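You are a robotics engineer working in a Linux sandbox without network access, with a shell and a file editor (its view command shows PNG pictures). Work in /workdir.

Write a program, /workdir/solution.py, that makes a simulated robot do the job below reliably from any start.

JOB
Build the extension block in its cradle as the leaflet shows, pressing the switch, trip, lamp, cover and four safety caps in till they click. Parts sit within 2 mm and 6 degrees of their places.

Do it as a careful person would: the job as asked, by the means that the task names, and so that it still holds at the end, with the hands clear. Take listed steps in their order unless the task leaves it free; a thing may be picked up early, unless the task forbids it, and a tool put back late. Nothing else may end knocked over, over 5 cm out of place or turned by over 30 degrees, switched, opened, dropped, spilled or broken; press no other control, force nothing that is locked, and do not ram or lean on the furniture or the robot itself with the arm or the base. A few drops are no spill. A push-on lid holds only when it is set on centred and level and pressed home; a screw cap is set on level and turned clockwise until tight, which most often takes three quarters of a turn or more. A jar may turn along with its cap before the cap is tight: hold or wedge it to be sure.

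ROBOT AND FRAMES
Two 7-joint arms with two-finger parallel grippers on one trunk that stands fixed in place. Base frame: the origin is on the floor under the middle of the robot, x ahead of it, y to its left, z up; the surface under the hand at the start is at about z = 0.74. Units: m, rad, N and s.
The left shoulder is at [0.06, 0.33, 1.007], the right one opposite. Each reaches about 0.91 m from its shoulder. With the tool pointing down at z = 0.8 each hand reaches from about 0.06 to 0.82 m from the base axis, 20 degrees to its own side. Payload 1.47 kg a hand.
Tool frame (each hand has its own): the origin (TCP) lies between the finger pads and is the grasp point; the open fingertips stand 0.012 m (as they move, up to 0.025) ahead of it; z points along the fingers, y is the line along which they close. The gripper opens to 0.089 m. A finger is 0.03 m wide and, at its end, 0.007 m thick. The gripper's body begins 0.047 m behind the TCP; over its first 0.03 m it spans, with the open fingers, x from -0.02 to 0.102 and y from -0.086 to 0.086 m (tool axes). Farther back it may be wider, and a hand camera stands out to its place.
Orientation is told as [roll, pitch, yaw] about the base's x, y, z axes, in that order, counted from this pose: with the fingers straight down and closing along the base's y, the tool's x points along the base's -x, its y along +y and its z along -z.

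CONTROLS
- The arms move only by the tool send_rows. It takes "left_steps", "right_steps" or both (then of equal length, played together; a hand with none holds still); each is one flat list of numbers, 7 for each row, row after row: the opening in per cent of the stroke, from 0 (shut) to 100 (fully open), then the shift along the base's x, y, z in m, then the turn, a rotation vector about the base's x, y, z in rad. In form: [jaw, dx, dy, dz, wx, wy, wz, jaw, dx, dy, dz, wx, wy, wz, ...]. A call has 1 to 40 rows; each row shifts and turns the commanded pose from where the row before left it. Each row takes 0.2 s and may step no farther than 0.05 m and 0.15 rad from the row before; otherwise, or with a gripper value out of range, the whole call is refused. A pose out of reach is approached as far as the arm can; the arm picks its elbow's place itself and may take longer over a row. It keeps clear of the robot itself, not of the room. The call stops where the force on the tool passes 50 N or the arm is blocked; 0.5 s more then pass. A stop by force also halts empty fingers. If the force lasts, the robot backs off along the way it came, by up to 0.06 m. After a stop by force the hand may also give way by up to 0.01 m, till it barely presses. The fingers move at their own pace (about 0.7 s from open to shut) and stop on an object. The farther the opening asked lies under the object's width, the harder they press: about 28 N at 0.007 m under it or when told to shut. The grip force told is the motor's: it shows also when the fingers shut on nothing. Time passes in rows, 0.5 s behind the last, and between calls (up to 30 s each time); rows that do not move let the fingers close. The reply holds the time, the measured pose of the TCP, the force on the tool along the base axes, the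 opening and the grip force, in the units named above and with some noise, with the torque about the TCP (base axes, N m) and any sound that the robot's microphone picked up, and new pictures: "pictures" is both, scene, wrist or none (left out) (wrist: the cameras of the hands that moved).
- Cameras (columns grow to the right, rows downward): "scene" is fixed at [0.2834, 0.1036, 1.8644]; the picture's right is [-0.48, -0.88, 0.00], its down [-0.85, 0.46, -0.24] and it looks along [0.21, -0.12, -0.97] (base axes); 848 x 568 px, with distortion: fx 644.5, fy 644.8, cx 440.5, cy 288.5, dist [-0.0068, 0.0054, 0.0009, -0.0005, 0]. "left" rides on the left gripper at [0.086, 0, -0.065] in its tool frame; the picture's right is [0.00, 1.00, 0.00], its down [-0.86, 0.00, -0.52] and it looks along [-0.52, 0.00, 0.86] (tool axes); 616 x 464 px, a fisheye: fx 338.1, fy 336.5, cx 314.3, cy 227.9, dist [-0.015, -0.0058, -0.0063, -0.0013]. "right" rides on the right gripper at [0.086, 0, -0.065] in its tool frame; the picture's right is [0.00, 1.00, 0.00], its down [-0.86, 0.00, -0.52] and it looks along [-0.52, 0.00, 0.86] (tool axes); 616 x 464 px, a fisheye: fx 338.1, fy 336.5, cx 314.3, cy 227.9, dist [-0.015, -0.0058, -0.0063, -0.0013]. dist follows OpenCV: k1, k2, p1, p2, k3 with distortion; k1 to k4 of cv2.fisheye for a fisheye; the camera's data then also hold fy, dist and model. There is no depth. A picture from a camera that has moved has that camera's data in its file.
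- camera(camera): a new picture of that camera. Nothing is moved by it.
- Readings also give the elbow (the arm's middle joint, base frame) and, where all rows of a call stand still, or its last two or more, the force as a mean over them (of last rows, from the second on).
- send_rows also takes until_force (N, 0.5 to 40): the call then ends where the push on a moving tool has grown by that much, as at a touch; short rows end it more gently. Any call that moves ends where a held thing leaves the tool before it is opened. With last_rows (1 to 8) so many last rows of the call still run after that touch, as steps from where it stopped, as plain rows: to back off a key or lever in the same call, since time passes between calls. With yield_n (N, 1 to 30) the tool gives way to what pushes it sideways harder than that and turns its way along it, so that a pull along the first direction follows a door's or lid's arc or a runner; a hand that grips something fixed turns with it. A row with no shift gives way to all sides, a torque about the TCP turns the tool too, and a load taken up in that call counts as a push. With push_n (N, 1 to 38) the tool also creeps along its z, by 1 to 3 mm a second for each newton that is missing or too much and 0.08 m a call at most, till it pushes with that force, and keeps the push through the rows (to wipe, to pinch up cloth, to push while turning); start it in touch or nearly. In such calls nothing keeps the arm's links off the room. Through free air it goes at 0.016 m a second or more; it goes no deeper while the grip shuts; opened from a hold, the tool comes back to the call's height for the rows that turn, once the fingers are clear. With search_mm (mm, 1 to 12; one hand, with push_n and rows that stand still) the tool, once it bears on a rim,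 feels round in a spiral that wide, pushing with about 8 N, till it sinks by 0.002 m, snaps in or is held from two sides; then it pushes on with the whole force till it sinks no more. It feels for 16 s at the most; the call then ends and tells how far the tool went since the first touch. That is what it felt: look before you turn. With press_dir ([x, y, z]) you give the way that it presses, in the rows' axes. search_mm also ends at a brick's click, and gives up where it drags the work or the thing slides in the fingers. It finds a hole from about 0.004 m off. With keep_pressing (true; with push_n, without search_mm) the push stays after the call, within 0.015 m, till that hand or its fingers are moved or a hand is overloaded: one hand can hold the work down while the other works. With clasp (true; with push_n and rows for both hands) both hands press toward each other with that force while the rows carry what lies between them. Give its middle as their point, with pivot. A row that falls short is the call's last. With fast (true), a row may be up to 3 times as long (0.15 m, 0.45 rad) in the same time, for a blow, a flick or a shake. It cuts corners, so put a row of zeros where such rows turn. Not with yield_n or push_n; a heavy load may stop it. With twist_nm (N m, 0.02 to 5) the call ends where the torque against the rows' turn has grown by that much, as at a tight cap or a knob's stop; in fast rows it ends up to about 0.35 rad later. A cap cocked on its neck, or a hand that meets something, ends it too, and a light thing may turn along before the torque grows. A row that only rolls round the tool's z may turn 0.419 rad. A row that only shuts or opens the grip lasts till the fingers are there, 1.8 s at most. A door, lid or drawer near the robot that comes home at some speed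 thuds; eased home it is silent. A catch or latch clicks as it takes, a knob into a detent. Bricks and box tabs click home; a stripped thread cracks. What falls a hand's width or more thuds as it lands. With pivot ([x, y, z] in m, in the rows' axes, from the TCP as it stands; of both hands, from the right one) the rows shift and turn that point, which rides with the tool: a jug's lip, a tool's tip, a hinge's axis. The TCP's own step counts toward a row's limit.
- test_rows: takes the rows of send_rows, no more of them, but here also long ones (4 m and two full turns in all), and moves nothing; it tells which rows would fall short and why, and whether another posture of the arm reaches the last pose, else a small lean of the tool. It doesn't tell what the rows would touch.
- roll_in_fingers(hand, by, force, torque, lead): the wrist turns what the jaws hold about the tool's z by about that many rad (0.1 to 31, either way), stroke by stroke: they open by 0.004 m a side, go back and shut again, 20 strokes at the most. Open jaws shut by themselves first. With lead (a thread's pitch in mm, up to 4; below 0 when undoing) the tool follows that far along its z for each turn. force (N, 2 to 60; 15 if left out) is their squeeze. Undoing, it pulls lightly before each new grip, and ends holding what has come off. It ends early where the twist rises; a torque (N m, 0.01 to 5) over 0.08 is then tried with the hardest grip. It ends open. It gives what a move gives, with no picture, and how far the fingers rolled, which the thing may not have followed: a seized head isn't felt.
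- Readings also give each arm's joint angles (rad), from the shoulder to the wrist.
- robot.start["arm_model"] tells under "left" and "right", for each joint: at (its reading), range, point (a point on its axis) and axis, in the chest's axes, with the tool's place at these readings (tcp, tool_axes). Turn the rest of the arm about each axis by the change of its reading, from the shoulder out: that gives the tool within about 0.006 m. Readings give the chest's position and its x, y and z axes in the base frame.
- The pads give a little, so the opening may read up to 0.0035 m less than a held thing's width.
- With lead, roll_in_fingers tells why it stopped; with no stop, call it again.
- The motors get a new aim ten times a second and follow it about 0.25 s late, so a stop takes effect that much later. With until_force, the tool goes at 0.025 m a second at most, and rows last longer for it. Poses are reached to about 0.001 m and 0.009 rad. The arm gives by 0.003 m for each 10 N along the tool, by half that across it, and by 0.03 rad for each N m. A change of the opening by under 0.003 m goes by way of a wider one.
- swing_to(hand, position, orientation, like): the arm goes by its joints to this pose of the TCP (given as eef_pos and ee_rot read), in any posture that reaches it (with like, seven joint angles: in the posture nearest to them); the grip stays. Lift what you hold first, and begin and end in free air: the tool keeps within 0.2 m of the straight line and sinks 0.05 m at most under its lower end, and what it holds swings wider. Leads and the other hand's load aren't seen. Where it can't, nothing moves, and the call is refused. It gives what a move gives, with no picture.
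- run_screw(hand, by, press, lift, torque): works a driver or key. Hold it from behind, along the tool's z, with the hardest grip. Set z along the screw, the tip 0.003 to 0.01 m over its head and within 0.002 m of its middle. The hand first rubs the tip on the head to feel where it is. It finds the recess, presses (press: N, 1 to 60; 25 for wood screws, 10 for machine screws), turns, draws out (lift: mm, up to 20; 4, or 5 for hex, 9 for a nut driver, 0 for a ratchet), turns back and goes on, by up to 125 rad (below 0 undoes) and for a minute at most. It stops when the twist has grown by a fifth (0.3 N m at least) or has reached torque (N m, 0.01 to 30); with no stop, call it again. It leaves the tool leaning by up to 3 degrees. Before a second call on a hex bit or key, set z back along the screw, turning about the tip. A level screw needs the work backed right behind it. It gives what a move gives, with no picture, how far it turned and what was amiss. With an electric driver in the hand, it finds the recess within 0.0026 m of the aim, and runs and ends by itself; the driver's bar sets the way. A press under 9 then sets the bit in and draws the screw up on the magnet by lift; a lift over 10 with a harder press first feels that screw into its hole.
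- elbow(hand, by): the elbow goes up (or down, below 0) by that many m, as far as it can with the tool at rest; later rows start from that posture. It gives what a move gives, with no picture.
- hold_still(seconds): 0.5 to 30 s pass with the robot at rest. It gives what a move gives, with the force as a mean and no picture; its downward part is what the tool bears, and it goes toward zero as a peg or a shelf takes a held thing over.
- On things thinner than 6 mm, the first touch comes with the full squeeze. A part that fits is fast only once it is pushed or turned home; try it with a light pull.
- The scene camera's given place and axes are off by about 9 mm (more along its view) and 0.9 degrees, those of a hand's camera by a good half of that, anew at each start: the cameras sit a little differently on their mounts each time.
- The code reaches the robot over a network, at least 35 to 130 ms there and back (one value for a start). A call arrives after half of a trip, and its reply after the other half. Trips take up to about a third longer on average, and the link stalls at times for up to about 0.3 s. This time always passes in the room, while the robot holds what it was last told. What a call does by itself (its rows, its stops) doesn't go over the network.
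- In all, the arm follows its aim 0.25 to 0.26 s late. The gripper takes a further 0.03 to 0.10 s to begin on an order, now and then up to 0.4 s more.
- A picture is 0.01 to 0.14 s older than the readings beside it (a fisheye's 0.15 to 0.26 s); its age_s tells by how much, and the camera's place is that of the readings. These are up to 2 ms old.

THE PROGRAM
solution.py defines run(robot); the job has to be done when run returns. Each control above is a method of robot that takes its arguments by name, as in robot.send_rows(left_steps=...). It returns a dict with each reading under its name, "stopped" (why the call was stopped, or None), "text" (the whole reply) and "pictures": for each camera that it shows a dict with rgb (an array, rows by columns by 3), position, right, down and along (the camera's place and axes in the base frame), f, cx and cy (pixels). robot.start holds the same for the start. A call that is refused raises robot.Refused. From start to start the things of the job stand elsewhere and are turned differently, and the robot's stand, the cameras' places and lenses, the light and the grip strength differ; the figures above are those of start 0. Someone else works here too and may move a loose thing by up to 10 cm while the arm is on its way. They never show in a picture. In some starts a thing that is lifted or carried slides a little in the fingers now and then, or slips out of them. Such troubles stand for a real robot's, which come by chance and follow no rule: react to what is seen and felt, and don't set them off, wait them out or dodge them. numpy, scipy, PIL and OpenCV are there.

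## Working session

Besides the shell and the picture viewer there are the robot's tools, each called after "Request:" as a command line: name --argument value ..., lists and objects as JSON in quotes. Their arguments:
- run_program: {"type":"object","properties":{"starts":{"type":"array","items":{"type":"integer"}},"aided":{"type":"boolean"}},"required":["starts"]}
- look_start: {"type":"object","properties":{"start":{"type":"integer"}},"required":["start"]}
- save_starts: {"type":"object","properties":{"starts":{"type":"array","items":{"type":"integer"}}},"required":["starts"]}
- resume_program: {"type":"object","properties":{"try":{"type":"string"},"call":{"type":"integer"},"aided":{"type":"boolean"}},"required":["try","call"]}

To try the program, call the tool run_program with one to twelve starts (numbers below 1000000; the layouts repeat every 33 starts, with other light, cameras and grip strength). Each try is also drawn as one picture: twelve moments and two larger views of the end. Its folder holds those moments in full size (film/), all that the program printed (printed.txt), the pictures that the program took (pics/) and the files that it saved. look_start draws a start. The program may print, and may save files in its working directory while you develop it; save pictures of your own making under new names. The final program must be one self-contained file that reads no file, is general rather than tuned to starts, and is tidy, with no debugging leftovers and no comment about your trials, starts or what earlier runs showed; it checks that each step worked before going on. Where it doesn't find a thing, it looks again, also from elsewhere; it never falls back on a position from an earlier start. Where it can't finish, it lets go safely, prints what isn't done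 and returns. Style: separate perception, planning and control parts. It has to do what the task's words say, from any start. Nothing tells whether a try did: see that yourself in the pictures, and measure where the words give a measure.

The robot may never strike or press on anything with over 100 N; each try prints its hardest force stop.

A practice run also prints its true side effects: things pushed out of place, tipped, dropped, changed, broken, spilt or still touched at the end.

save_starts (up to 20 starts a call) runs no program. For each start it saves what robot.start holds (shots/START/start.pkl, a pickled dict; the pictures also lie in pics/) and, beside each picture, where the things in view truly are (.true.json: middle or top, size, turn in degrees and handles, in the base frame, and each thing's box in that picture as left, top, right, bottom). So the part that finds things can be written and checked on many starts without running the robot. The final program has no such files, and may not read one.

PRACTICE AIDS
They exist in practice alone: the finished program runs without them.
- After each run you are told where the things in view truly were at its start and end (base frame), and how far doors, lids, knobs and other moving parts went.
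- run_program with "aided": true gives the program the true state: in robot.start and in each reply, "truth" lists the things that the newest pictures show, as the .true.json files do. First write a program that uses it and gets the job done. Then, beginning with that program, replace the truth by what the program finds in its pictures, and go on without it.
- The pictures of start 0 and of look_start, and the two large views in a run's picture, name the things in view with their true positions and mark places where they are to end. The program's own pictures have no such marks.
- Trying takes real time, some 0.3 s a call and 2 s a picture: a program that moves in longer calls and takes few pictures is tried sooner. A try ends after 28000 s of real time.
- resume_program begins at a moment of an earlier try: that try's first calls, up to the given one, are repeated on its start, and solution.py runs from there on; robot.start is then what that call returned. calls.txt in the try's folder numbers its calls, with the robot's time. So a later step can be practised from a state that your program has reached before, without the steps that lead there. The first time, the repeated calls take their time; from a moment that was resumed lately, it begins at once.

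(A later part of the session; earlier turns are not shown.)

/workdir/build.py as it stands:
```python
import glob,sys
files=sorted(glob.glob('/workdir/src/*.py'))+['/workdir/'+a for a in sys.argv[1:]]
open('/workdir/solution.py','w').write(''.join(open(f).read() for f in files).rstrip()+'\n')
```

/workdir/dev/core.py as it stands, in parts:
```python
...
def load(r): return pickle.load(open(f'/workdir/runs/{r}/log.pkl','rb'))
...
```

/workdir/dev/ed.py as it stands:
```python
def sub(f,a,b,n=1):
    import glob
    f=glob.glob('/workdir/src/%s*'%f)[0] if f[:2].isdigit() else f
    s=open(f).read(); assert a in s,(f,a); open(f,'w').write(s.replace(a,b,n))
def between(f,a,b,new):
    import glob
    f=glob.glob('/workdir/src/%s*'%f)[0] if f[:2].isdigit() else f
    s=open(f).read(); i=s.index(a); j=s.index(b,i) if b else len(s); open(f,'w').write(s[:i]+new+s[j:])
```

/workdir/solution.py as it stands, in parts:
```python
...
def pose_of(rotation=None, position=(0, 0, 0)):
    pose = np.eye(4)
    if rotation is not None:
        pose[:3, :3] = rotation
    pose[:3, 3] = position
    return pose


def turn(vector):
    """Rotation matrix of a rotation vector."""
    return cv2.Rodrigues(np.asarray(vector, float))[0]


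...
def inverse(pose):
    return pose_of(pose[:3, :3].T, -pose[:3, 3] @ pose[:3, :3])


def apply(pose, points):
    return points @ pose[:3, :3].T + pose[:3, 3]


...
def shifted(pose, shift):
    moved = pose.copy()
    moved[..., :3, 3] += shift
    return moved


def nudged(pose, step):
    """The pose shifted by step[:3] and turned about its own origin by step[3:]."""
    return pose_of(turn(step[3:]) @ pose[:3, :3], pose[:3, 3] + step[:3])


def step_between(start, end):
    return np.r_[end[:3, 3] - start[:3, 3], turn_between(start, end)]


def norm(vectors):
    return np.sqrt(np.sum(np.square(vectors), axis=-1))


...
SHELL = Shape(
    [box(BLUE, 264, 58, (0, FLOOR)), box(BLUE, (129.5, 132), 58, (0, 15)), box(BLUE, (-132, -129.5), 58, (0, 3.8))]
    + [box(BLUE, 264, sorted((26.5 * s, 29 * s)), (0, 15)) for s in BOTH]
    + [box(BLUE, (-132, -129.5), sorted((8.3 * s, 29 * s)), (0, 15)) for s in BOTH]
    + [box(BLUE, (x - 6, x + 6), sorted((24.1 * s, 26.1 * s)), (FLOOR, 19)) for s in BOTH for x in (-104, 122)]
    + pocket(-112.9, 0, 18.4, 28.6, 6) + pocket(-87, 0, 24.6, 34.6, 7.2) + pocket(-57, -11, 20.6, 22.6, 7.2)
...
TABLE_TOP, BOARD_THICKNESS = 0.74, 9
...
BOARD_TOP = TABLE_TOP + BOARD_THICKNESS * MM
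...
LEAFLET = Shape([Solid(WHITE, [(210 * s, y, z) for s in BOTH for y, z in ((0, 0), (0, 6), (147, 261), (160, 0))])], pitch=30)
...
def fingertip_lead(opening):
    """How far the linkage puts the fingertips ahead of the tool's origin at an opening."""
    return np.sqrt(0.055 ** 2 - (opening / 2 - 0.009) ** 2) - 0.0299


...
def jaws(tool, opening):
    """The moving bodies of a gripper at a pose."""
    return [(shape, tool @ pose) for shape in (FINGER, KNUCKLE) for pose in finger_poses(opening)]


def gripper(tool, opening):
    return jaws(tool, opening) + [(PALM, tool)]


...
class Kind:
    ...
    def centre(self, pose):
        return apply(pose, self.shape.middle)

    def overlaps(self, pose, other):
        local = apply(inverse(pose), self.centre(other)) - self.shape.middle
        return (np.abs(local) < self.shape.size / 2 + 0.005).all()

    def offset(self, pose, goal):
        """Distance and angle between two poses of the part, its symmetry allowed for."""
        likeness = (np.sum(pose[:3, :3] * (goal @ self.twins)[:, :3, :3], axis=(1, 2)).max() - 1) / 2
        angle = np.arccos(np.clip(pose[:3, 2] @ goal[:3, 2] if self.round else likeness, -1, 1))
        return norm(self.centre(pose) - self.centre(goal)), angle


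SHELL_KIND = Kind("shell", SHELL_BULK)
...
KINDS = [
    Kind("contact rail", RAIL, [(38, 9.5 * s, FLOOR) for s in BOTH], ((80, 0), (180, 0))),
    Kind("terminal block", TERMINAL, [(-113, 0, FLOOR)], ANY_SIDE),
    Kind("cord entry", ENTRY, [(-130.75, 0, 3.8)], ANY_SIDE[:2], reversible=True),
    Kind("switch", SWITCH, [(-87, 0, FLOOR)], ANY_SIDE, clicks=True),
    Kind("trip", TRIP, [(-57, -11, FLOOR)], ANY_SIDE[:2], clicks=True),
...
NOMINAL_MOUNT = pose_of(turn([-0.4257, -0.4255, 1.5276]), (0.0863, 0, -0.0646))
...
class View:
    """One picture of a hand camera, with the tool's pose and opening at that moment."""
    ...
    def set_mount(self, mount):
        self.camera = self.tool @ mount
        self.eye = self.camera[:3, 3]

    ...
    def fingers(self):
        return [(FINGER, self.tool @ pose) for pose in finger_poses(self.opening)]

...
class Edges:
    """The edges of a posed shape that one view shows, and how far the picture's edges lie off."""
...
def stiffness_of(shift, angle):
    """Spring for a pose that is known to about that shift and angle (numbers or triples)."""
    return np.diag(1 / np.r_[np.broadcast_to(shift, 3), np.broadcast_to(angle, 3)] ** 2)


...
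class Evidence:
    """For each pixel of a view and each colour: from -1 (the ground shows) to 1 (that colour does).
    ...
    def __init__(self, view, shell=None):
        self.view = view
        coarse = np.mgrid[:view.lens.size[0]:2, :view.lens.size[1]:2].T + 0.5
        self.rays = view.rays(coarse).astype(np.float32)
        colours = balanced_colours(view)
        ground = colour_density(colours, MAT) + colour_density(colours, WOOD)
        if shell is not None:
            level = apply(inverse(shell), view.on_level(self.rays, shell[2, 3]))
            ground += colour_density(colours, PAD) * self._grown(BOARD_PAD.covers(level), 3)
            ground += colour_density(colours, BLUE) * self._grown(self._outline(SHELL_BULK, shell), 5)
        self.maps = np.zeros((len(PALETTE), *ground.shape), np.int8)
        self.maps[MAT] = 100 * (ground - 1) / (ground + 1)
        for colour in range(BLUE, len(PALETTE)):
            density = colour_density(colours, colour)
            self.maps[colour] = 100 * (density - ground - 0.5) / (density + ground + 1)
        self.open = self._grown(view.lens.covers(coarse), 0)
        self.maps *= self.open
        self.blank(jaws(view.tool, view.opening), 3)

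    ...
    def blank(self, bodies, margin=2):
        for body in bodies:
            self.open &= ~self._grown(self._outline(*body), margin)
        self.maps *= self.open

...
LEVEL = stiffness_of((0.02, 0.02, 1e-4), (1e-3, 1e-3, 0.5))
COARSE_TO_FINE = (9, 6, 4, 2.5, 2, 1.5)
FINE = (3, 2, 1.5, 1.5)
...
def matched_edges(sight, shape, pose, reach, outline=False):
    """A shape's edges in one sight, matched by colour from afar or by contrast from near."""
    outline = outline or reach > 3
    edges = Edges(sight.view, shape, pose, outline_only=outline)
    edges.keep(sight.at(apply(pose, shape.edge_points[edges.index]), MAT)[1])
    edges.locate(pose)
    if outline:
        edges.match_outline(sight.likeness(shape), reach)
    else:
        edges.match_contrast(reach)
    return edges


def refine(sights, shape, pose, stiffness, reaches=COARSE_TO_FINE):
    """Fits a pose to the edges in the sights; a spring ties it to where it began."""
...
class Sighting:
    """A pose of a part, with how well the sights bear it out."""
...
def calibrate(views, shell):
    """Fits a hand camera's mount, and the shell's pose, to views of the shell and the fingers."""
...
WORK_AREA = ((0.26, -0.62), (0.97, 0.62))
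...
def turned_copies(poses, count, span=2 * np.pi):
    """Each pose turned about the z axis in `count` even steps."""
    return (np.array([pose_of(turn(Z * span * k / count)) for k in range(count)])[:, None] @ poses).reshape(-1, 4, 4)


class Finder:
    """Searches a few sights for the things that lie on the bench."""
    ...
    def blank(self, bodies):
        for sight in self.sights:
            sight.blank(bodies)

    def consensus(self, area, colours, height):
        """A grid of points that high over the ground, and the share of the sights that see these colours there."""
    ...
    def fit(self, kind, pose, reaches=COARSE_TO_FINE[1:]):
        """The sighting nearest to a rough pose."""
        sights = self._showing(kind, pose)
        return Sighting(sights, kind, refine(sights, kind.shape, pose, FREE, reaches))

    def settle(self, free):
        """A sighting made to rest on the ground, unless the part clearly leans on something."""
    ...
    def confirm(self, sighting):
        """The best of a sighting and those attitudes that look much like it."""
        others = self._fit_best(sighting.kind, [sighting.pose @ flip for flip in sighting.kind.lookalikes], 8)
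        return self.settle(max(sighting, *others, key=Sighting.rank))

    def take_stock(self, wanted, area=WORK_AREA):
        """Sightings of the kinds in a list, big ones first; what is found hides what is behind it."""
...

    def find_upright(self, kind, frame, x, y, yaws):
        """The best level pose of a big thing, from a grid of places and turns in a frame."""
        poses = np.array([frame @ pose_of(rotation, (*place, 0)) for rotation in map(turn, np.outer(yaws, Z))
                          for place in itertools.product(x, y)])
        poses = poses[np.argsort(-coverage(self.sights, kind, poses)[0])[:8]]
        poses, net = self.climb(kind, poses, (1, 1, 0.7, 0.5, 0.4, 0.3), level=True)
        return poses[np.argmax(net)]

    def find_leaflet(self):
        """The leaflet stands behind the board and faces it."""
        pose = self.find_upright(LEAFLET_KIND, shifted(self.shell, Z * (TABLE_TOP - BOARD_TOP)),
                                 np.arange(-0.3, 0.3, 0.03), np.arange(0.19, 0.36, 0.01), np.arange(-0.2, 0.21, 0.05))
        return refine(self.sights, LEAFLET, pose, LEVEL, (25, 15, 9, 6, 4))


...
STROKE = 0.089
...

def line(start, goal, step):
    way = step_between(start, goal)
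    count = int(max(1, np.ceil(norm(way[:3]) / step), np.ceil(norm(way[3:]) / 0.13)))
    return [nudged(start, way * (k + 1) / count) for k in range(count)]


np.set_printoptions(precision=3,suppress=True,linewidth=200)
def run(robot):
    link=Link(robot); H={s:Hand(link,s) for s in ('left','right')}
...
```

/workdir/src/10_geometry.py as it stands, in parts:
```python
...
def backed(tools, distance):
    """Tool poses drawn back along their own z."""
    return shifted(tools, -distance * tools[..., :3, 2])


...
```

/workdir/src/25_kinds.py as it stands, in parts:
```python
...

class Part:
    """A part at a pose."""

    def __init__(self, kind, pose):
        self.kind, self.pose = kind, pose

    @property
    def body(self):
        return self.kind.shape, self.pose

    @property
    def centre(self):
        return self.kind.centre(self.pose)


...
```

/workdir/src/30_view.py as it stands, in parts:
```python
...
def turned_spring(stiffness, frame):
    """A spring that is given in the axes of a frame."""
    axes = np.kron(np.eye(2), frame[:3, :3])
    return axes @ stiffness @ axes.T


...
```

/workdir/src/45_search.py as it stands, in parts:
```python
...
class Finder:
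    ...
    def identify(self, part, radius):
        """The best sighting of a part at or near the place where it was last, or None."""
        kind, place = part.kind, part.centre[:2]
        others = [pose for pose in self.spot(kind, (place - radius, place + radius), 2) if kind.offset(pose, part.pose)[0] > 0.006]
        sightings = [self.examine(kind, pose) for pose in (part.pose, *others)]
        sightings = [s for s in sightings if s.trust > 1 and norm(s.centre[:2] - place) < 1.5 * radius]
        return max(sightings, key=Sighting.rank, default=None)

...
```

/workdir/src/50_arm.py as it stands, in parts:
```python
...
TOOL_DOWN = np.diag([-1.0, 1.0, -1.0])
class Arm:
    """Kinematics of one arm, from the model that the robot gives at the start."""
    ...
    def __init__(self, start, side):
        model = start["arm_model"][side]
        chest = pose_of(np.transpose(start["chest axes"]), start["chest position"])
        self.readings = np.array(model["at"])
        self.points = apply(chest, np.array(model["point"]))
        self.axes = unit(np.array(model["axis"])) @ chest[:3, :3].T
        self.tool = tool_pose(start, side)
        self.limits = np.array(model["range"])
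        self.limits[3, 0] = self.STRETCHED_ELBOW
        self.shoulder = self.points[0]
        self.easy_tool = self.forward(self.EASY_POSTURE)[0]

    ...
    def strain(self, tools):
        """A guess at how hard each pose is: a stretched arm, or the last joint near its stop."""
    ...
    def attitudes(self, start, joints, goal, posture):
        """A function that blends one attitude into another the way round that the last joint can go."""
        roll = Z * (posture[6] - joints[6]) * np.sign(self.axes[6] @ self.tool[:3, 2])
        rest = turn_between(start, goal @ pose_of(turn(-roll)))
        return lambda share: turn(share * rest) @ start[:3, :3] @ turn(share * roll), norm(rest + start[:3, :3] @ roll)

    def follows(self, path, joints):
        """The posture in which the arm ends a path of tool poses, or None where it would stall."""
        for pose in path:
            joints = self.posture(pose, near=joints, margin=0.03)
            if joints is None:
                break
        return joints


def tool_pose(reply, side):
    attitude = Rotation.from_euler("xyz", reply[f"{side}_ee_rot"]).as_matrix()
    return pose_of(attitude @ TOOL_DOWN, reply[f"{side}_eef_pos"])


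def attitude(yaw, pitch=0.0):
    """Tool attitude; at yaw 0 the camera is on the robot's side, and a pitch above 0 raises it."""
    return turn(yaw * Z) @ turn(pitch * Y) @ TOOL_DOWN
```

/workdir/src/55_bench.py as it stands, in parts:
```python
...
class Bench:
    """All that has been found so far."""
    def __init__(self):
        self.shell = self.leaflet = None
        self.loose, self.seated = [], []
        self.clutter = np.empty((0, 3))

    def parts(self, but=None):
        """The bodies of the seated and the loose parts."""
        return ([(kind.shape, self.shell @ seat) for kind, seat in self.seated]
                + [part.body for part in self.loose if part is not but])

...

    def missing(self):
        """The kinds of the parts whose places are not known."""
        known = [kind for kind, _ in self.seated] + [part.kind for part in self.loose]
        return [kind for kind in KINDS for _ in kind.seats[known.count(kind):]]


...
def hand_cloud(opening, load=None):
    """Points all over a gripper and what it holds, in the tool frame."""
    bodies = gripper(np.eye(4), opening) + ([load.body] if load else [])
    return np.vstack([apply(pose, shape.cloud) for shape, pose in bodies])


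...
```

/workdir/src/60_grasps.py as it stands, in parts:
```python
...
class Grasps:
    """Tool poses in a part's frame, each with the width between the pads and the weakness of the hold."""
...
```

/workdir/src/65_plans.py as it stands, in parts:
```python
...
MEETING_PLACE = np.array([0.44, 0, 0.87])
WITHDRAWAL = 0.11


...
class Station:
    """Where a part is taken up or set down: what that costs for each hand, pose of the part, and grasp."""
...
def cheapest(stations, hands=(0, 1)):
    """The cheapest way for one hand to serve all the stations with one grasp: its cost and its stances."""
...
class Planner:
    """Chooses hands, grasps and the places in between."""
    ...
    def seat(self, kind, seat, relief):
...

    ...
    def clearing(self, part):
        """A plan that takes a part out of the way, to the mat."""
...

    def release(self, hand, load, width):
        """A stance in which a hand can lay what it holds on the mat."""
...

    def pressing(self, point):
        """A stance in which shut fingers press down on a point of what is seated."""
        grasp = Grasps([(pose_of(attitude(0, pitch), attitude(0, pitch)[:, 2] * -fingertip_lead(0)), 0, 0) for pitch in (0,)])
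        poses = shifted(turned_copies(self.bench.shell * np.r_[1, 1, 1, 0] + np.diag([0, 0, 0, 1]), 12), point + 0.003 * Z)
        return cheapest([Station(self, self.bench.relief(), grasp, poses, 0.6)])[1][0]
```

```bash
cd /workdir; python - <<'EOF'
exec(open('dev/ed.py').read())
sub('35','        self.view = view\n','        self.view, self.blockers = view, []\n')
sub('40','Edges(sight.view, shape, pose, outline_only=outline)','Edges(sight.view, shape, pose, sight.blockers, outline)')
sub('40',"COARSE_TO_FINE =","IN_HAND = stiffness_of((0.002, 0.0006, 0.002), (0.02, 0.06, 0.02))\nNEAR_SEAT = stiffness_of(0.0015, 0.06)\nCOARSE_TO_FINE =")
sub('45','''    def find_upright(''','''    def find_held(self, kind, pose, tool):
        """A part in the fingers, which may have slid between the pads."""
        spring = turned_spring(IN_HAND, tool)
        slides = [(0, 0, 0), *(np.vstack([np.eye(3), -np.eye(3)]) * (0.005, 0.005, 0.25))]
        starts = [tool @ pose_of(turn(Y * angle), (x, 0, z)) @ inverse(tool) @ pose for x, z, angle in slides]
        unmoved, *slid = [Sighting(self.sights, kind, refine(self.sights, kind.shape, start, spring, reaches))
                          for start, reaches in [(pose, FINE), *((start, COARSE_TO_FINE) for start in starts)]]
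        best = max(slid, key=Sighting.rank)
        return best if best.merit > unmoved.merit + 0.1 * abs(unmoved.merit) else unmoved

    def find_seated(self, kind, pose, surroundings):
        """A part at or near its seat, where other things hide some of it."""
        for sight in self.sights:
            sight.blockers = surroundings
        return Sighting(self.sights, kind, refine(self.sights, kind.shape, pose, NEAR_SEAT, FINE))

    def clutter(self):
        """Points on top of whatever else lies about, such as cords and plugs."""
        points, taken = [], True
        for height in (0.004, 0.014):
            grid, share = self.consensus(WORK_AREA, [NOT_GROUND], height)
            taken = taken & (cv2.morphologyEx(share, cv2.MORPH_OPEN, np.ones((2, 2))) > 0.6)
            points.append(grid[taken] + height * Z)
        return np.vstack(points)

    def find_shell(self):
        """The shell lies on the board; which end is which is left open."""
        return self.find_upright(SHELL_KIND, pose_of(position=BOARD_TOP * Z), np.arange(0.36, 0.76, 0.02),
                                 np.arange(-0.36, 0.37, 0.04), np.arange(20) * np.pi / 20)

    def find_upright(''')
between('25','    def offset(self','class Part','''    def nearest_twin(self, pose, goal):
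        """Of the poses that cannot be told from the given one, the nearest to a goal."""
        twins = pose @ self.twins
        return twins[np.argmax(np.sum(twins[:, :3, :3] * goal[:3, :3], axis=(1, 2)))]

    def offset(self, pose, goal):
        """Distance and angle between two poses of the part, its symmetry allowed for."""
        likeness = (np.sum(self.nearest_twin(pose, goal)[:3, :3] * goal[:3, :3]) - 1) / 2
        angle = np.arccos(np.clip(pose[:3, 2] @ goal[:3, 2] if self.round else likeness, -1, 1))
        return norm(self.centre(pose) - self.centre(goal)), angle


''')
between('65','    def pressing(self','','''    def pressing(self, point):
        """A stance in which shut fingers press straight down on a point of what is seated."""
        grasp = Grasps([(pose_of(TOOL_DOWN, fingertip_lead(0) * Z), 0, 0)])
        poses = shifted(turned_copies(pose_of(self.bench.shell[:3, :3]), 12), point + PRESS_GAP * Z)
        return cheapest([Station(self, self.bench.relief(), grasp, poses, 0.6)])[1][0]

    def spare(self, part, stance):
        """How much wider than a part the jaws should open as they come in."""
        spares = np.array([0.012, 0.008, LEAST_SPARE]).clip(0, STROKE - stance.width)
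        crowding = self.bench.relief(but=part).crowding(np.array([stance.tool] * 3), np.full(3, stance.width), spares)
        return spares[np.argmin(crowding + (0, 0.4, 1.6))]


''')
sub('65','WITHDRAWAL = 0.11\n','WITHDRAWAL, PRESS_GAP = 0.11, 0.005\n')
sub('50','margin=0.03)','margin=0.05)')
sub('10','''def norm(vectors''','''def line(start, goal, step):
    """Poses along a straight move, at most `step` apart and near enough in angle for a row."""
    way = step_between(start, goal)
    count = int(max(1, np.ceil(norm(way[:3]) / step), np.ceil(norm(way[3:]) / 0.13)))
    return [nudged(start, way * (k + 1) / count) for k in range(count)]


def norm(vectors''')
EOF
cat > src/67_routes.py <<'EOF'
# ======================================================================================
# Planning: ways through the air, and places to look from
# ======================================================================================

STRIDE = 0.04


def route(arm, joints, start, goal, cloud, relief):
    """A rise, and a way from there over everything to the goal; None where the arm cannot follow."""
    posture = arm.posture(goal)
    if posture is None:
        return None
    blend, angle = arm.attitudes(start, joints, goal, posture)
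    ways = []
    for pull in (0, 0.08, 0.18):
        first, last = (shifted(pose, -X * np.clip(pose[0, 3] - 0.45, 0, pull)) for pose in (start, goal))
        way = last[:3, 3] - first[:3, 3]
        shares = np.linspace(0, 1, 2 + int(max(norm(way) / STRIDE, angle / 0.115)))
        poses = [pose_of(blend(share), first[:3, 3] + share * way) for share in shares]
        poses = np.array([start, *line(start, first, STRIDE), *poses, *line(last, goal, STRIDE)] if pull else poses)
        lifts = relief.lift(poses, cloud)
        poses[:, 2, 3] = poses[:, 2, 3].clip((poses[:, 2, 3] + lifts)[lifts > 0].max(initial=0))
        ways.append((lifts.max().clip(0) + 0.3 * pull, poses))
    for _, poses in sorted(ways, key=lambda way: way[0]):
        rise = line(start, poses[0], 0.025) if poses[0, 2, 3] > start[2, 3] else []
        onward = list(poses[1:]) + ([poses[-1], *line(poses[-1], goal, 0.025)] if poses[-1, 2, 3] > goal[2, 3] else [])
        if arm.follows(rise + onward, joints) is not None:
            return rise, onward
    return None


def camera_pose(point, distance, rotation):
    """The tool pose with that attitude from which the camera looks straight at a point."""
    return pose_of(rotation, point - rotation @ apply(NOMINAL_MOUNT, distance * Z))


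def viewpoints(arm, relief, point, distance, heading):
    """Two tool poses that see a point from different sides, the first from near a heading."""
    bearing = np.arctan2(*(point - arm.shoulder)[1::-1])
    looks = np.array(list(itertools.product(np.array([0.4, 1.0, 1.7, 2.3, 2.9, -2.3, -1.7, -1.0, -0.4]),
                                            (0, -0.3, -0.55, 0.3), (0, 0.03, 0.07))))
    tools = np.array([camera_pose(point, distance + farther, attitude(bearing + arm.outward * yaw, pitch))
                      for yaw, pitch, farther in looks])
    costs = arm.strain(tools) / 2 + 2 * np.abs(looks[:, 1]) + 20 * looks[:, 2]
    costs[relief.lift(tools, hand_cloud(STROKE), aside=12, above=12) > 0] = np.inf
    chosen, wishes = [], 0.5 * np.abs(np.angle(np.exp(1j * (looks[:, 0] - heading))))
    for _ in range(2):
        best = next((k for k in np.argsort(costs + wishes)[:30] if np.isfinite(costs[k]) and arm.reaches(tools[k])), None)
        if best is not None:
            chosen.append(tools[best])
            wishes = 2.5 * np.abs(np.abs(looks[:, 0] - looks[best, 0]) - 1.3)
    return chosen


EOF
cat > src/70_hand.py <<'EOF'
# ======================================================================================
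# Control: the hands
# ======================================================================================

SHUT = 0.0015


class Setback(Exception):
    """A step did not work out; the scene has to be looked at again."""


class Link:
    """The robot, with its latest readings and the number of clicks that it has heard."""

    def __init__(self, robot):
        self.robot, self.readings, self.clicks = robot, robot.start, 0

    def call(self, control, **arguments):
        try:
            self.readings = getattr(self.robot, control)(**arguments)
        except self.robot.Refused as refusal:
            raise Setback(f"{control} was refused: {refusal}") from None
        self.clicks += any(sound in str(self.readings.get("heard")) for sound in ("snap", "click"))
        return self.readings


class Hand:
    """Moves one tool and keeps track of the pose and opening that it was told, and of what it holds."""

    def __init__(self, link, index):
        self.link, self.index, self.side = link, index, ("left", "right")[index]
        self.arm = Arm(link.robot.start, self.side)
        self.mount = NOMINAL_MOUNT
        self.jaw, self.load = STROKE, None
        self.take_pose_as_aim()

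    @property
    def pose(self):
        return tool_pose(self.link.readings, self.side)

    @property
    def joints(self):
        return np.array(self.link.readings[f"{self.side}_joint angles"])

    @property
    def opening(self):
        return self.link.readings[f"{self.side}_width"]

    def take_pose_as_aim(self):
        self.aim, self.poses_read = self.pose, 1

    def view(self):
        """The picture that came with the latest readings."""
        return View(self.link.readings["pictures"][self.side], self.pose, self.opening, self.mount)

    def look(self):
        """A picture at rest. The aim is trued up by the mean of the poses read at such moments."""
        self.follow([self.aim] * 2, pictures="wrist")
        self.poses_read = min(self.poses_read + 1, 8)
        self.aim = nudged(self.aim, step_between(self.aim, self.pose) / self.poses_read)
        return self.view()

    def set_jaw(self, opening):
        self.jaw = min(opening, STROKE)
        self.follow([self.aim])

    def follow(self, poses, **options):
        """Sends the tool through the poses, a row each. Tells whether it came to the last."""
        for first in range(0, len(poses), 40):
            rows = []
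            for pose in poses[first:first + 40]:
                rows += [100 * self.jaw / STROKE, *step_between(self.aim, pose).tolist()]
                last, self.aim = self.aim, pose
            reply = self.link.call("send_rows", **{f"{self.side}_steps": rows}, **options)
            arrived = not reply["stopped"] and "out of reach" not in reply["text"]
            if not arrived or "push_n" in options:
                self.take_pose_as_aim()
            if self.load and self.opening < SHUT:
                raise Setback(f"the {self.load.kind.name} slipped out of the fingers")
            if not arrived:
                return False
        return True

    def glide(self, goal, step=0.025, **options):
        """A straight move, by at most `step` a row."""
        return self.follow(line(self.aim, goal, step), **options)

    def swing(self, goal):
        angles = Rotation.from_matrix(goal[:3, :3] @ TOOL_DOWN).as_euler("xyz")
        posture = self.arm.posture(goal)
        self.link.call("swing_to", hand=self.side, position=goal[:3, 3].tolist(), orientation=angles.tolist(),
                       **({} if posture is None else {"like": posture.tolist()}))
        self.take_pose_as_aim()


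class Mover:
    """Takes a hand across the bench while the other one waits at its side."""

    def __init__(self, hands, bench, planner):
        self.hands, self.bench, self.planner = hands, bench, planner

    def parking(self, hand):
        return pose_of(attitude(1.2 * hand.arm.outward), (0.33, 0.5 * hand.arm.outward, 0.97))

    def parked(self, hand):
        return norm(hand.aim[:3, 3] - self.parking(hand)[:3, 3]) < 0.02

    def park(self, hand):
        if not self.parked(hand):
            self.travel(hand, self.parking(hand), alone=False)

    def travel(self, hand, goal, jaw=None, alone=True):
        """Goes to a pose, and sets the jaws on the way. A posture out of reach of rows is taken in open air."""
        if alone:
            self.park(self.hands[1 - hand.index])
        if not self._go(hand, goal, jaw):
            open_air = (0.42, 0.25 * hand.arm.outward, 0.98)
            if not self._go(hand, pose_of(hand.aim[:3, :3], open_air), None):
                hand.glide(shifted(hand.aim, Z * max(0, 0.95 - hand.aim[2, 3])))
            hand.swing(pose_of(goal[:3, :3], open_air))
            if not self._go(hand, goal, jaw):
                self.planner.failures.append((hand.index, goal))
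                raise Setback(f"the {hand.side} arm found no way to its goal")

    def _go(self, hand, goal, jaw):
        other, jaw = self.hands[1 - hand.index], hand.jaw if jaw is None else jaw
        cloud = np.vstack([hand_cloud(hand.opening, hand.load), hand_cloud(max(jaw, hand.opening * bool(hand.load)))])
        way = route(hand.arm, hand.joints, hand.aim, goal, cloud, self.bench.relief(also=gripper(other.aim, other.opening)))
        if way is None or not hand.follow(way[0]):
            return False
        hand.jaw = jaw
        return hand.follow(way[1])


EOF
sed -i 's/        self.shoulder = self.points\[0\]/        self.shoulder = self.points[0]\n        self.outward = np.sign(self.shoulder[1])/; /self.easy_tool/d' src/50_arm.py
sed -i 's/                last, self.aim = self.aim, pose/                self.aim = pose/' src/70_hand.py
cat > src/75_scout.py <<'EOF'
# ======================================================================================
# Control: going to look
# ======================================================================================

# The point looked at (y outward), the tool's pitch and the camera's distance.
SURVEY_LOOKS = ((0.48, 0.35, 0.45, 0.26), (0.73, 0.35, 0.05, 0.28), (0.73, 0.11, 0.05, 0.28), (0.48, 0.11, 0.45, 0.26))
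# The tool's yaw and pitch, the camera's distance, the jaws' opening, and how far along the shell it looks.
CALIBRATION_LOOKS = ((0, 0.45, 0.2, 0.089, 0.08), (0, -0.15, 0.16, 0.045, -0.07), (1.57, 0, 0.17, 0.02, 0.06),
                     (2.9, 0.3, 0.17, 0.066, -0.03), (4.5, 0.3, 0.19, 0.03, 0.04))
SEARCH_POINTS = [np.array([x, y, TABLE_TOP]) for x in (0.42, 0.62, 0.78) for y in (0, 0.22, -0.22, 0.44, -0.44)]


class Scout:
    """Moves the cameras to where they are needed and keeps the picture of the bench up to date."""

    def __init__(self, hands, bench, mover):
        self.hands, self.bench, self.mover = hands, bench, mover
        self.heading = 0.4

    def _look_from(self, hand, tools, jaw=STROKE):
        """The view from the first of some poses that the arm reaches, as a list of one or none."""
        for tool in tools:
            if hand.arm.posture(tool) is not None:
                self.mover.travel(hand, tool, jaw)
                return [hand.look()]
        return []

    def _look_at(self, point, distance):
        """Views of a point from two sides, by the hand that is nearer or out already."""
        relief = self.bench.relief()
        for hand in sorted(self.hands, key=lambda h: 0.12 * self.mover.parked(h) - h.arm.outward * point[1]):
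            tools = viewpoints(hand.arm, relief, point, distance, self.heading)
            if tools:
                return [view for tool in tools for view in self._look_from(hand, [tool])]
        return []

    def _finder(self, views):
        return Finder([Evidence(view, self.bench.shell) for view in views], self.bench.shell)

    def survey(self):
        """Finds the shell, trues up both cameras on it, and then finds everything else."""
        bench, views, shells = self.bench, [], []
        for hand in self.hands:
            own = []
            for x, y, pitch, distance in SURVEY_LOOKS:
                point = np.array([x, y * hand.arm.outward, BOARD_TOP])
                yaw = np.arctan2(*(point - hand.arm.shoulder)[1::-1]) + 0.4 * hand.arm.outward
                own += self._look_from(hand, [camera_pose(point, distance, attitude(yaw, p)) for p in (pitch, pitch - 0.25)])
            shells.append(self._calibrate(hand, shells[0] if shells else self._finder(own).find_shell()))
            bench.shell = nudged(shells[0], step_between(shells[0], shells[-1]) / 2)
            for view in own:
                view.set_mount(hand.mount)
            views += own
        finder = self._finder(views)
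        bench.leaflet = finder.find_leaflet()
        finder.blank([(LEAFLET, bench.leaflet)])
        bench.loose = finder.take_stock(bench.missing())
        bench.clutter = finder.clutter()

    def _calibrate(self, hand, shell):
        views, outward = [], hand.arm.outward
        for yaw, pitch, distance, jaw, along in CALIBRATION_LOOKS:
            point = shell[:3, 3] + (0, along * outward, 0.008)
            views += self._look_from(hand, [camera_pose(point, distance, attitude(outward * yaw + s, pitch)) for s in (0, 0.3, -0.3)], jaw)
        mount, shell, share = max((calibrate(views, start) for start in shell @ SHELL_KIND.twins), key=lambda fit: fit[2])
        if share < 0.5:
            raise Setback("the shell was not made out")
        hand.mount = mount
        return shell

    def search(self, kind):
        """Looks for a part whose place is not known: first where it was last, then everywhere."""
        bench = self.bench
        last = bench.last_seen.get(kind)
        for point in SEARCH_POINTS if last is None else [last, *sorted(SEARCH_POINTS, key=lambda p: norm(p - last))]:
            views = self._look_at(point, 0.22)
            if views:
                finder = self._finder(views)
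                finder.blank([(LEAFLET, bench.leaflet), *bench.parts()])
                bench.loose += finder.take_stock(bench.missing(), (point[:2] - 0.16, point[:2] + 0.16))
            if any(part.kind is kind for part in bench.loose):
                return
        raise Setback(f"no {kind.name} was found")

    def inspect(self, part):
        """Finds the exact pose of a part and of its neighbours. Gives the finder for a last look."""
        bench = self.bench
        finder = self._finder(self._look_at(part.centre, 0.14 + 0.25 * part.kind.shape.size[0]))
        finder.blank([(LEAFLET, bench.leaflet)])
        for other in bench.loose:
            if other is not part and norm(other.centre - part.centre) < 0.05 + (other.kind.shape.size[0] + part.kind.shape.size[0]) / 2:
                sighting = finder.fit(other.kind, other.pose)
                if sighting.trust > 1 and sighting.seen > 0.5 * finder.full_size(other):
                    other.pose = finder.settle(sighting).pose
        finder.blank(bench.parts(but=part))
        sighting = finder.identify(part, 0.04) if finder.sights else None
        if sighting is None:
            bench.lose(part)
            raise Setback(f"the {part.kind.name} is not where it was")
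        part.pose = sighting.pose
        return finder

    def recheck(self, part, hand, finder):
        """A last look from just above a part. Gives the small motion by which its pose was corrected."""
        kind, before, last = part.kind, part.pose, self._finder([hand.look()])
        last.blank([(LEAFLET, self.bench.leaflet), *self.bench.parts(but=part)])
        finder = Finder(finder.sights + last.sights, finder.shell)
        part.pose = kind.nearest_twin(finder.confirm(finder.fit(kind, before, FINE)).pose, before)
        distance, angle = kind.offset(part.pose, before)
        if distance > 0.004 or angle > 0.2 or last.fit(kind, part.pose, FINE).trust < 0.8:
            raise Setback(f"the {kind.name} does not lie as it seemed to")
        return part.pose @ inverse(before)

    def check_load(self, hand, helper=None):
        """Finds how a part lies in the fingers. Tells whether it has slid."""
        kind, views = hand.load.kind, [each.look() for each in (hand, helper) if each]
        finder, tool = self._finder(views), views[0].tool
        if helper:
            finder.sights[0].blank(jaws(views[1].tool, views[1].opening))
            finder.sights[1].blank(jaws(tool, views[0].opening))
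        before = hand.load.pose
        hand.load.pose = inverse(tool) @ finder.find_held(kind, tool @ before, tool).pose
        distance, angle = kind.offset(hand.load.pose, before)
        return distance > 0.002 or angle > 0.08

    def check_seat(self, hand, kind, seat):
        """Where a part that was just let go is seen to be."""
        bench = self.bench
        return self._finder([hand.look()]).find_seated(kind, bench.shell @ seat, [(SHELL, bench.shell), *bench.parts()])


EOF
cat > src/80_fitter.py <<'EOF'
# ======================================================================================
# Control: taking parts up, handing them over, and putting them in
# ======================================================================================

GIVE = 0.0005  # metres that the aim has to go on for each newton of push


class Fitter:
    """Carries out plans."""

    def __init__(self, hands, bench, planner, mover, scout):
        self.hands, self.bench, self.planner, self.mover, self.scout = hands, bench, planner, mover, scout
        self.link = hands[0].link

    def carry_out(self, part, plan, finder):
        """Moves a part as planned. Tells whether a click was heard as it went in."""
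        self._pick(part, plan.pick, finder)
        if plan.handover:
            self._hand_over(*plan.handover)
        hand = self.hands[plan.place.hand]
        tool, clicks = self._hover(hand, plan.place), self.link.clicks
        if plan.seats:
            self._insert(hand, tool)
        else:
            self._lower(hand, tool)
        self._let_go(hand, part)
        return self.link.clicks > clicks

    def _fail(self, hand, tool, reason):
        self.planner.failures.append((hand.index, tool))
        raise Setback(reason)

    def _pick(self, part, stance, finder):
        hand = self.hands[stance.hand]
        self.mover.travel(hand, backed(stance.tool, STANDOFF), stance.width + self.planner.spare(part, stance))
        self._seize(hand, part.kind, stance, self.scout.recheck(part, hand, finder) @ stance.tool)
        self.bench.lose(part)

    def _seize(self, hand, kind, stance, tool):
        """Comes in along the fingers, shuts them, and checks the width of what they hold."""
        opening, standoff = hand.jaw, backed(tool, STANDOFF)
        hand.follow([*line(hand.aim, standoff, 0.005), *line(standoff, tool, 0.005)], until_force=5)
        miss = apply(inverse(hand.pose), tool[:3, 3])
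        if norm(miss) < 0.003:
            hand.set_jaw(0)
            if hand.opening > SHUT and abs(hand.opening - stance.width) < 0.0032:
                hand.load = Part(kind, shifted(inverse(stance.tool) @ stance.pose, miss * (1, 0, 1)))
                return
            hand.set_jaw(opening)
        hand.glide(standoff, 0.01)
        self._fail(hand, tool, f"the fingers did not get hold of the {kind.name}")

    def _hand_over(self, giving, taking):
        giver, taker = self.hands[giving.hand], self.hands[taking.hand]
        self.mover.travel(giver, giving.tool)
        self.mover.travel(taker, backed(taking.tool, WITHDRAWAL), taking.width + 2 * LEAST_SPARE, alone=False)
        try:
            taker.glide(backed(taking.tool, STANDOFF))
            self.scout.check_load(giver, taker)
            grasp = inverse(taking.pose) @ taking.tool
            pair = Grasps([(inverse(giver.load.pose), giving.width, 0), (grasp, taking.width, 0)])
            if pair.gaps([0], [1])[0] < 0.001:
                raise Setback(f"the {giver.load.kind.name} has slid too far to be handed over")
            self._seize(taker, giver.load.kind, taking, giver.pose @ giver.load.pose @ grasp)
            giver.load = None
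            giver.set_jaw(giving.width + 2 * LEAST_SPARE)
        finally:
            empty = taker if giver.load else giver
            empty.glide(backed(empty.aim, WITHDRAWAL), 0.02)
            self.mover.park(empty)

    def _hover(self, hand, stance):
        """Brings a part over its place and trues it up there. Gives the tool's pose for that place."""
        relief = self.bench.relief()
        lift = max(0.02, relief.lift(stance.tool[None], hand_cloud(hand.opening, hand.load), aside=8, above=8)[0])
        self.mover.travel(hand, shifted(stance.tool, lift * Z))
        slid = self.scout.check_load(hand)
        tool = stance.pose @ inverse(hand.load.pose)
        if slid and np.isinf(relief.crowding(tool[None], np.array([hand.opening]))[0]):
            raise Setback(f"the {hand.load.kind.name} has slid too far in the fingers")
        hand.glide(shifted(tool, lift * Z), 0.005)
        return tool

    def _sink(self, hand, tool, force, step):
        """Goes straight down until it pushes with about that force. Gives the height left to the tool's goal."""
        bottom = min(tool[2, 3], hand.aim[2, 3]) - force * GIVE
        hand.glide(shifted(hand.aim, Z * (bottom - hand.aim[2, 3])), step, until_force=force)
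        return hand.pose[2, 3] - tool[2, 3]

    def _lower(self, hand, tool):
        if self._sink(hand, tool, 3, 0.004) > 0.005:
            self._fail(hand, tool, f"something is in the way of the {hand.load.kind.name}")

    def _insert(self, hand, tool):
        """Lowers a part into its seat, feels for the seat if it catches, and pushes it home."""
        kind, clicks = hand.load.kind, self.link.clicks
        if self._sink(hand, tool, 5, 0.004) > 0.003 and self._sink(hand, tool, 10, 0.002) > 0.003:
            hand.follow([hand.aim] * 2, push_n=10, search_mm=4, press_dir=[0, 0, -1])
        for force in (8, 14, 19) if kind.clicks else (8,):
            if hand.pose[2, 3] - tool[2, 3] < 0.003 and (force == 8 or self.link.clicks == clicks):
                hand.glide(shifted(hand.aim, Z * (hand.pose[2, 3] - force * GIVE - hand.aim[2, 3])), 0.002)
        if hand.pose[2, 3] - tool[2, 3] > 0.002 and self.link.clicks == clicks:
            hand.glide(shifted(hand.aim, 0.02 * Z), 0.01)
            self._fail(hand, tool, f"the {kind.name} did not go into its seat")

    def _let_go(self, hand, part):
        """Takes the push off, opens a little and draws back."""
        hand.glide(hand.pose, 0.01)
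        part.pose, hand.load = hand.pose @ hand.load.pose, None
        self.bench.loose.append(part)
        hand.set_jaw(hand.opening + LEAST_SPARE)
        hand.glide(backed(hand.aim, STANDOFF), 0.012)

    def press(self, point):
        """Presses with shut fingers on a point of what is seated. Tells whether that made a click."""
        stance, clicks = self.planner.pressing(point), self.link.clicks
        if stance:
            hand, tool = self.hands[stance.hand], shifted(stance.tool, -PRESS_GAP * Z)
            self.mover.travel(hand, shifted(tool, 0.015 * Z), 0)
            self._sink(hand, tool, 16, 0.002)
            hand.glide(shifted(tool, 0.02 * Z), 0.01)
        return self.link.clicks > clicks

    def empty_hands(self):
        """Lays down on the mat whatever a hand still holds."""
        for hand in self.hands:
            if hand.load and hand.opening < SHUT:
                self.bench.last_seen[hand.load.kind] = np.r_[hand.pose[:2, 3], TABLE_TOP]
                hand.load = None
            if hand.load:
                stance = self.planner.release(hand.index, hand.load, hand.opening)
                if stance is None:
                    raise Setback(f"there is no place to lay down the {hand.load.kind.name}")
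                self._lower(hand, self._hover(hand, stance))
                self._let_go(hand, Part(hand.load.kind, stance.pose))


EOF
cat > src/90_job.py <<'EOF'
# ======================================================================================
# The job
# ======================================================================================

ATTEMPTS = 12


class Job:
    """Puts the parts in, in the leaflet's order."""

    def __init__(self, robot):
        link = Link(robot)
        self.hands = [Hand(link, index) for index in range(2)]
        self.bench = Bench()
        self.planner = Planner(self.bench, [hand.arm for hand in self.hands])
        self.mover = Mover(self.hands, self.bench, self.planner)
        self.scout = Scout(self.hands, self.bench, self.mover)
        self.fitter = Fitter(self.hands, self.bench, self.planner, self.mover, self.scout)

    def remaining(self):
        return [(kind, seat) for kind in KINDS for seat in kind.seats
                if not any(seat is taken for _, taken in self.bench.seated)]

    def work(self):
        self.persist(self.scout.survey)
        while self.remaining():
            self.persist(functools.partial(self.advance, *self.remaining()[0]))

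    def persist(self, step):
        """Repeats a step until it is done; after a setback the hands are emptied and the looks come from elsewhere."""
        for attempt in range(ATTEMPTS):
            try:
                self.fitter.empty_hands()
                if step() is not False:
                    self.scout.heading = 0.4
                    return
            except Setback as setback:
                print(f"Trying again: {setback}.")
                self.scout.heading += 1.3
        raise Setback("too many attempts at one step")

    def advance(self, kind, seat):
        """Takes a part one move nearer to a seat. Tells whether it is home."""
        bench, goal = self.bench, self.bench.shell @ seat
        if not any(part.kind is kind for part in bench.loose):
            self.scout.search(kind)
        part = max((part for part in bench.loose if part.kind is kind),
                   key=lambda part: part.centre[1] + 2 * kind.overlaps(goal, part.pose))
        finder = self.scout.inspect(part)
        plan = self.planner.plan(part, seat)
        if plan is None:
            self.make_room(part, goal)
            return False
        clicked = self.fitter.carry_out(part, plan, finder)
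        if not plan.seats:
            return False
        bench.loose.remove(part)
        self.scout.check_seat(self.hands[plan.place.hand], kind, seat)
        bench.seated.append((kind, seat))
        if kind.clicks and not clicked:
            self.fitter.press(apply(goal, kind.shape.high * Z))
        return True

    def make_room(self, part, goal):
        """Takes away the part that lies nearest to one that cannot be moved, or to its seat."""
        own = np.vstack([apply(pose, part.kind.shape.cloud[::10]) for pose in (part.pose, goal)])
        gaps = {other: other.kind.shape.distance(apply(inverse(other.pose), own)).min()
                for other in self.bench.loose if other is not part}
        for other in sorted((other for other in gaps if gaps[other] < 0.06), key=gaps.get):
            if self.planner.clearing(other):
                finder = self.scout.inspect(other)
                plan = self.planner.clearing(other)
                if plan:
                    self.fitter.carry_out(other, plan, finder)
                    return
        raise Setback(f"no way was found to take up the {part.kind.name} and put it in")

    def leave(self):
        """Lets go of everything and takes both hands out of the way."""
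        for step in (self.fitter.empty_hands, *(functools.partial(self.mover.park, hand) for hand in self.hands)):
            try:
                step()
            except Setback as setback:
                print(f"While leaving: {setback}.")


def run(robot):
    job = Job(robot)
    try:
        job.work()
    except Setback as setback:
        print(f"Giving up: {setback}.")
    job.leave()
    undone = [kind.name for kind, _ in job.remaining()]
    print(f"Not done: {', '.join(undone)}." if undone else "The extension block is built.")
EOF
python - <<'EOF'
exec(open('/workdir/dev/ed.py').read())
sub('55','        self.loose, self.seated = [], []\n','        self.loose, self.seated, self.last_seen = [], [], {}\n')
sub('55','    def missing(self):','''    def lose(self, part):
        """A part no longer lies where it did."""
        self.loose.remove(part)
        self.last_seen[part.kind] = part.centre

    def missing(self):''')
sub('75',"if sighting.trust > 1 and sighting.seen > 0.5 * finder.full_size(other):","if sighting.trust > 1 and sighting.seen > 1500:")
EOF
cat > dev/trace.py <<'EOF'


# ---- development hooks
import pickle as _pk, time as _tm, traceback as _tb, zlib as _zl
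np.set_printoptions(precision=1, suppress=True, linewidth=200)
_LOG = open('trace.txt', 'w', buffering=1); _PIC = open('log.pks', 'wb'); _S = {'n': 0, 'pic': 0, 'tag': ''}
_KEY = {'contact rail':'rail','terminal block':'terminal','cord entry':'entry','switch':'switch','trip':'trip','lamp':'lamp','outlet insert':'insert','cover':'cover','safety cap':'cap'}
def _say(*a): print('%4d %5.0f' % (_S['n'], _S.get('clock', 0)), *a, file=_LOG)
def _dump(*a): _pk.dump(a, _PIC); _PIC.flush()
def _true(kind, pose):
    c = kind.centre(pose); ts = [t for t in _S.get('truth') or [] if _KEY[kind.name] in t['name']]
    if not ts: return ''
    t = min(ts, key=lambda t: norm(c - t['centre']))
    return 'err%s tilt %.0f/%d' % ((c - t['centre']) * 1000, np.degrees(np.arccos(np.clip(pose[2, 2], -1, 1))), t['tilt'])
def _q(s): return 'f%.2f r%.2f s%.2f' % (s.fill, s.rim, s.sharp)
def _wrap(cls, name, after=None, before=None):
    old = getattr(cls, name)
    def new(self, *a, **k):
        if before: before(self, *a, **k)
        r = old(self, *a, **k)
        if after: after(r, self, *a, **k)
        return r
    setattr(cls, name, new)
def _called(r, self, control, **k):
    _S['n'] += 1; _S['clock'] = r['clock']
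    if r.get('truth'): _S['truth'] = r['truth']
    if r.get('heard'): _say('   heard', r['heard'])
    if r['stopped'] and 'until_force' not in k or 'out of reach' in r['text'] or control != 'send_rows' or 'push_n' in k:
        _say('   !!', control, r['stopped'], [l for l in r['text'].split('\n') if not l.startswith(('left_', 'right_', 'clock', 'chest', 'truth'))][:4])
_wrap(Link, 'call', _called)
def _looked(v, hand):
    _S['pic'] += 1; v.number = _S['pic']; p = dict(hand.link.readings['pictures'][hand.side]); p['rgb'] = cv2.imencode('.png', v.rgb)[1]
    _dump('view', v.number, _S['n'], hand.index, p, v.tool, v.opening, hand.mount, hand.link.readings.get('truth'))
_wrap(Hand, 'look', _looked)
def _state(b): return dict(shell=b.shell, leaflet=b.leaflet, loose=[(p.kind.name, p.pose) for p in b.loose], seated=[(k.name, s) for k, s in b.seated], clutter=b.clutter)
def _surveyed(r, sc):
    _say('survey', len(sc.bench.loose), 'missing', [k.name for k in sc.bench.missing()], 'shell', sc.bench.shell[:3, 3] * 1000, 'clutter', len(sc.bench.clutter), 'cpu %.0f' % _tm.process_time())
    _dump('survey', _state(sc.bench), [h.mount for h in sc.hands])
_wrap(Scout, 'survey', _surveyed)
_wrap(Scout, '_calibrate', lambda r, sc, hand, shell: _say('cal', hand.side, r[:3, 3] * 1000, 'from', shell[:3, 3] * 1000))
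_wrap(Scout, 'search', lambda r, sc, kind: _say('  found', kind.name, [(p.centre * 1000) for p in sc.bench.loose if p.kind is kind]), lambda sc, kind: _say('  search', kind.name))
def _nums(f): return [s.view.number for s in f.sights]
def _ident(r, f, part, radius):
    _say('  seen', _nums(f), (r.centre * 1000, _true(part.kind, r.pose), _q(r)) if r else None); _dump('identify', _nums(f), part.kind.name, part.pose, r and r.pose, _state(_S['job'].bench))
_wrap(Finder, 'identify', _ident)
_wrap(Job, 'advance', None, lambda j, kind, seat: (_S.update(job=j), _say('==', kind.name, seat[:2, 3] * 1000, 'cpu %.0f' % _tm.process_time())))
def _desc(s):
    g = inverse(s.pose) @ s.tool
    return '%s t%.0f c%s tip%s' % ('LR'[s.hand], np.degrees(np.arccos(np.clip(-s.tool[2, 2], -1, 1))), 'xyz'[np.argmax(abs(g[:3, 1]))], (apply(g, Z * fingertip_lead(s.width)) * 1000).round().astype(int).tolist())
def _planned(p, pl, part, *a):
    _say('  plan', p and '%.1f %s %s-> %s %s' % (p.cost, _desc(p.pick), 'HANDOVER ' if p.handover else '', _desc(p.place), 'SEAT' if p.seats else 'mat%s' % (p.place.pose[:2, 3] * 1000)))
_wrap(Planner, 'plan', _planned); _wrap(Planner, 'clearing', _planned)
_wrap(Scout, 'recheck', lambda r, sc, part, hand, f: _say('  recheck', (part.centre - apply(inverse(r), part.centre)) * 1000, _true(part.kind, part.pose)))
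_wrap(Fitter, '_seize', lambda r, ft, hand, kind, st, tool: _say('  seized w%.1f/%.1f' % (hand.opening * 1000, st.width * 1000), 'miss', apply(inverse(hand.pose), tool[:3, 3]) * 1000))
def _held(r, f, kind, pose, tool):
    d = step_between(*[inverse(tool) @ p @ pose_of(position=kind.shape.middle) for p in (pose, r.pose)])
    _say('  held', _nums(f), d[:3] * 1000, np.degrees(d[3:]), _q(r), _true(kind, r.pose), 'prior', _true(kind, pose)); _dump('held', _nums(f), kind.name, pose, tool, r.pose, _state(_S['job'].bench))
_wrap(Finder, 'find_held', _held)
def _force(h): return np.array(h.link.readings[h.side + '_wrist_force'])
_wrap(Fitter, '_sink', lambda r, ft, hand, tool, force, step: _say('  sink', force, 'left %.1f' % (r * 1000), (hand.pose[:2, 3] - tool[:2, 3]) * 1000))
_wrap(Fitter, '_insert', lambda r, ft, hand, tool: _say('  pushed', (hand.pose[:3, 3] - tool[:3, 3]) * 1000, 'F', _force(hand)))
def _seated(r, f, kind, pose, sur):
    d, a = kind.offset(r.pose, pose)
    _say('  seat', _nums(f), (r.centre - kind.centre(pose)) * 1000, '%.1f deg' % np.degrees(a), _q(r), 'true', _true(kind, pose)); _dump('seat', _nums(f), kind.name, pose, r.pose, _state(_S['job'].bench))
_wrap(Finder, 'find_seated', _seated)
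_wrap(Fitter, 'press', lambda r, ft, p: _say('  pressed', r))
_old_init = Setback.__init__
def _init(self, *a): _old_init(self, *a); _say('  SETBACK', *a)
Setback.__init__ = _init
_run = run
def run(robot):
    try: _run(robot)
    except Exception: _say(_tb.format_exc()); raise
    finally: _say('END cpu %.0f' % _tm.process_time())
EOF
python build.py dev/trace.py; python -m pyflakes solution.py 2>&1 | head; python -c "
import ast;ast.parse(open('solution.py').read())"
```

```text
python3.13: No module named pyflakes
```

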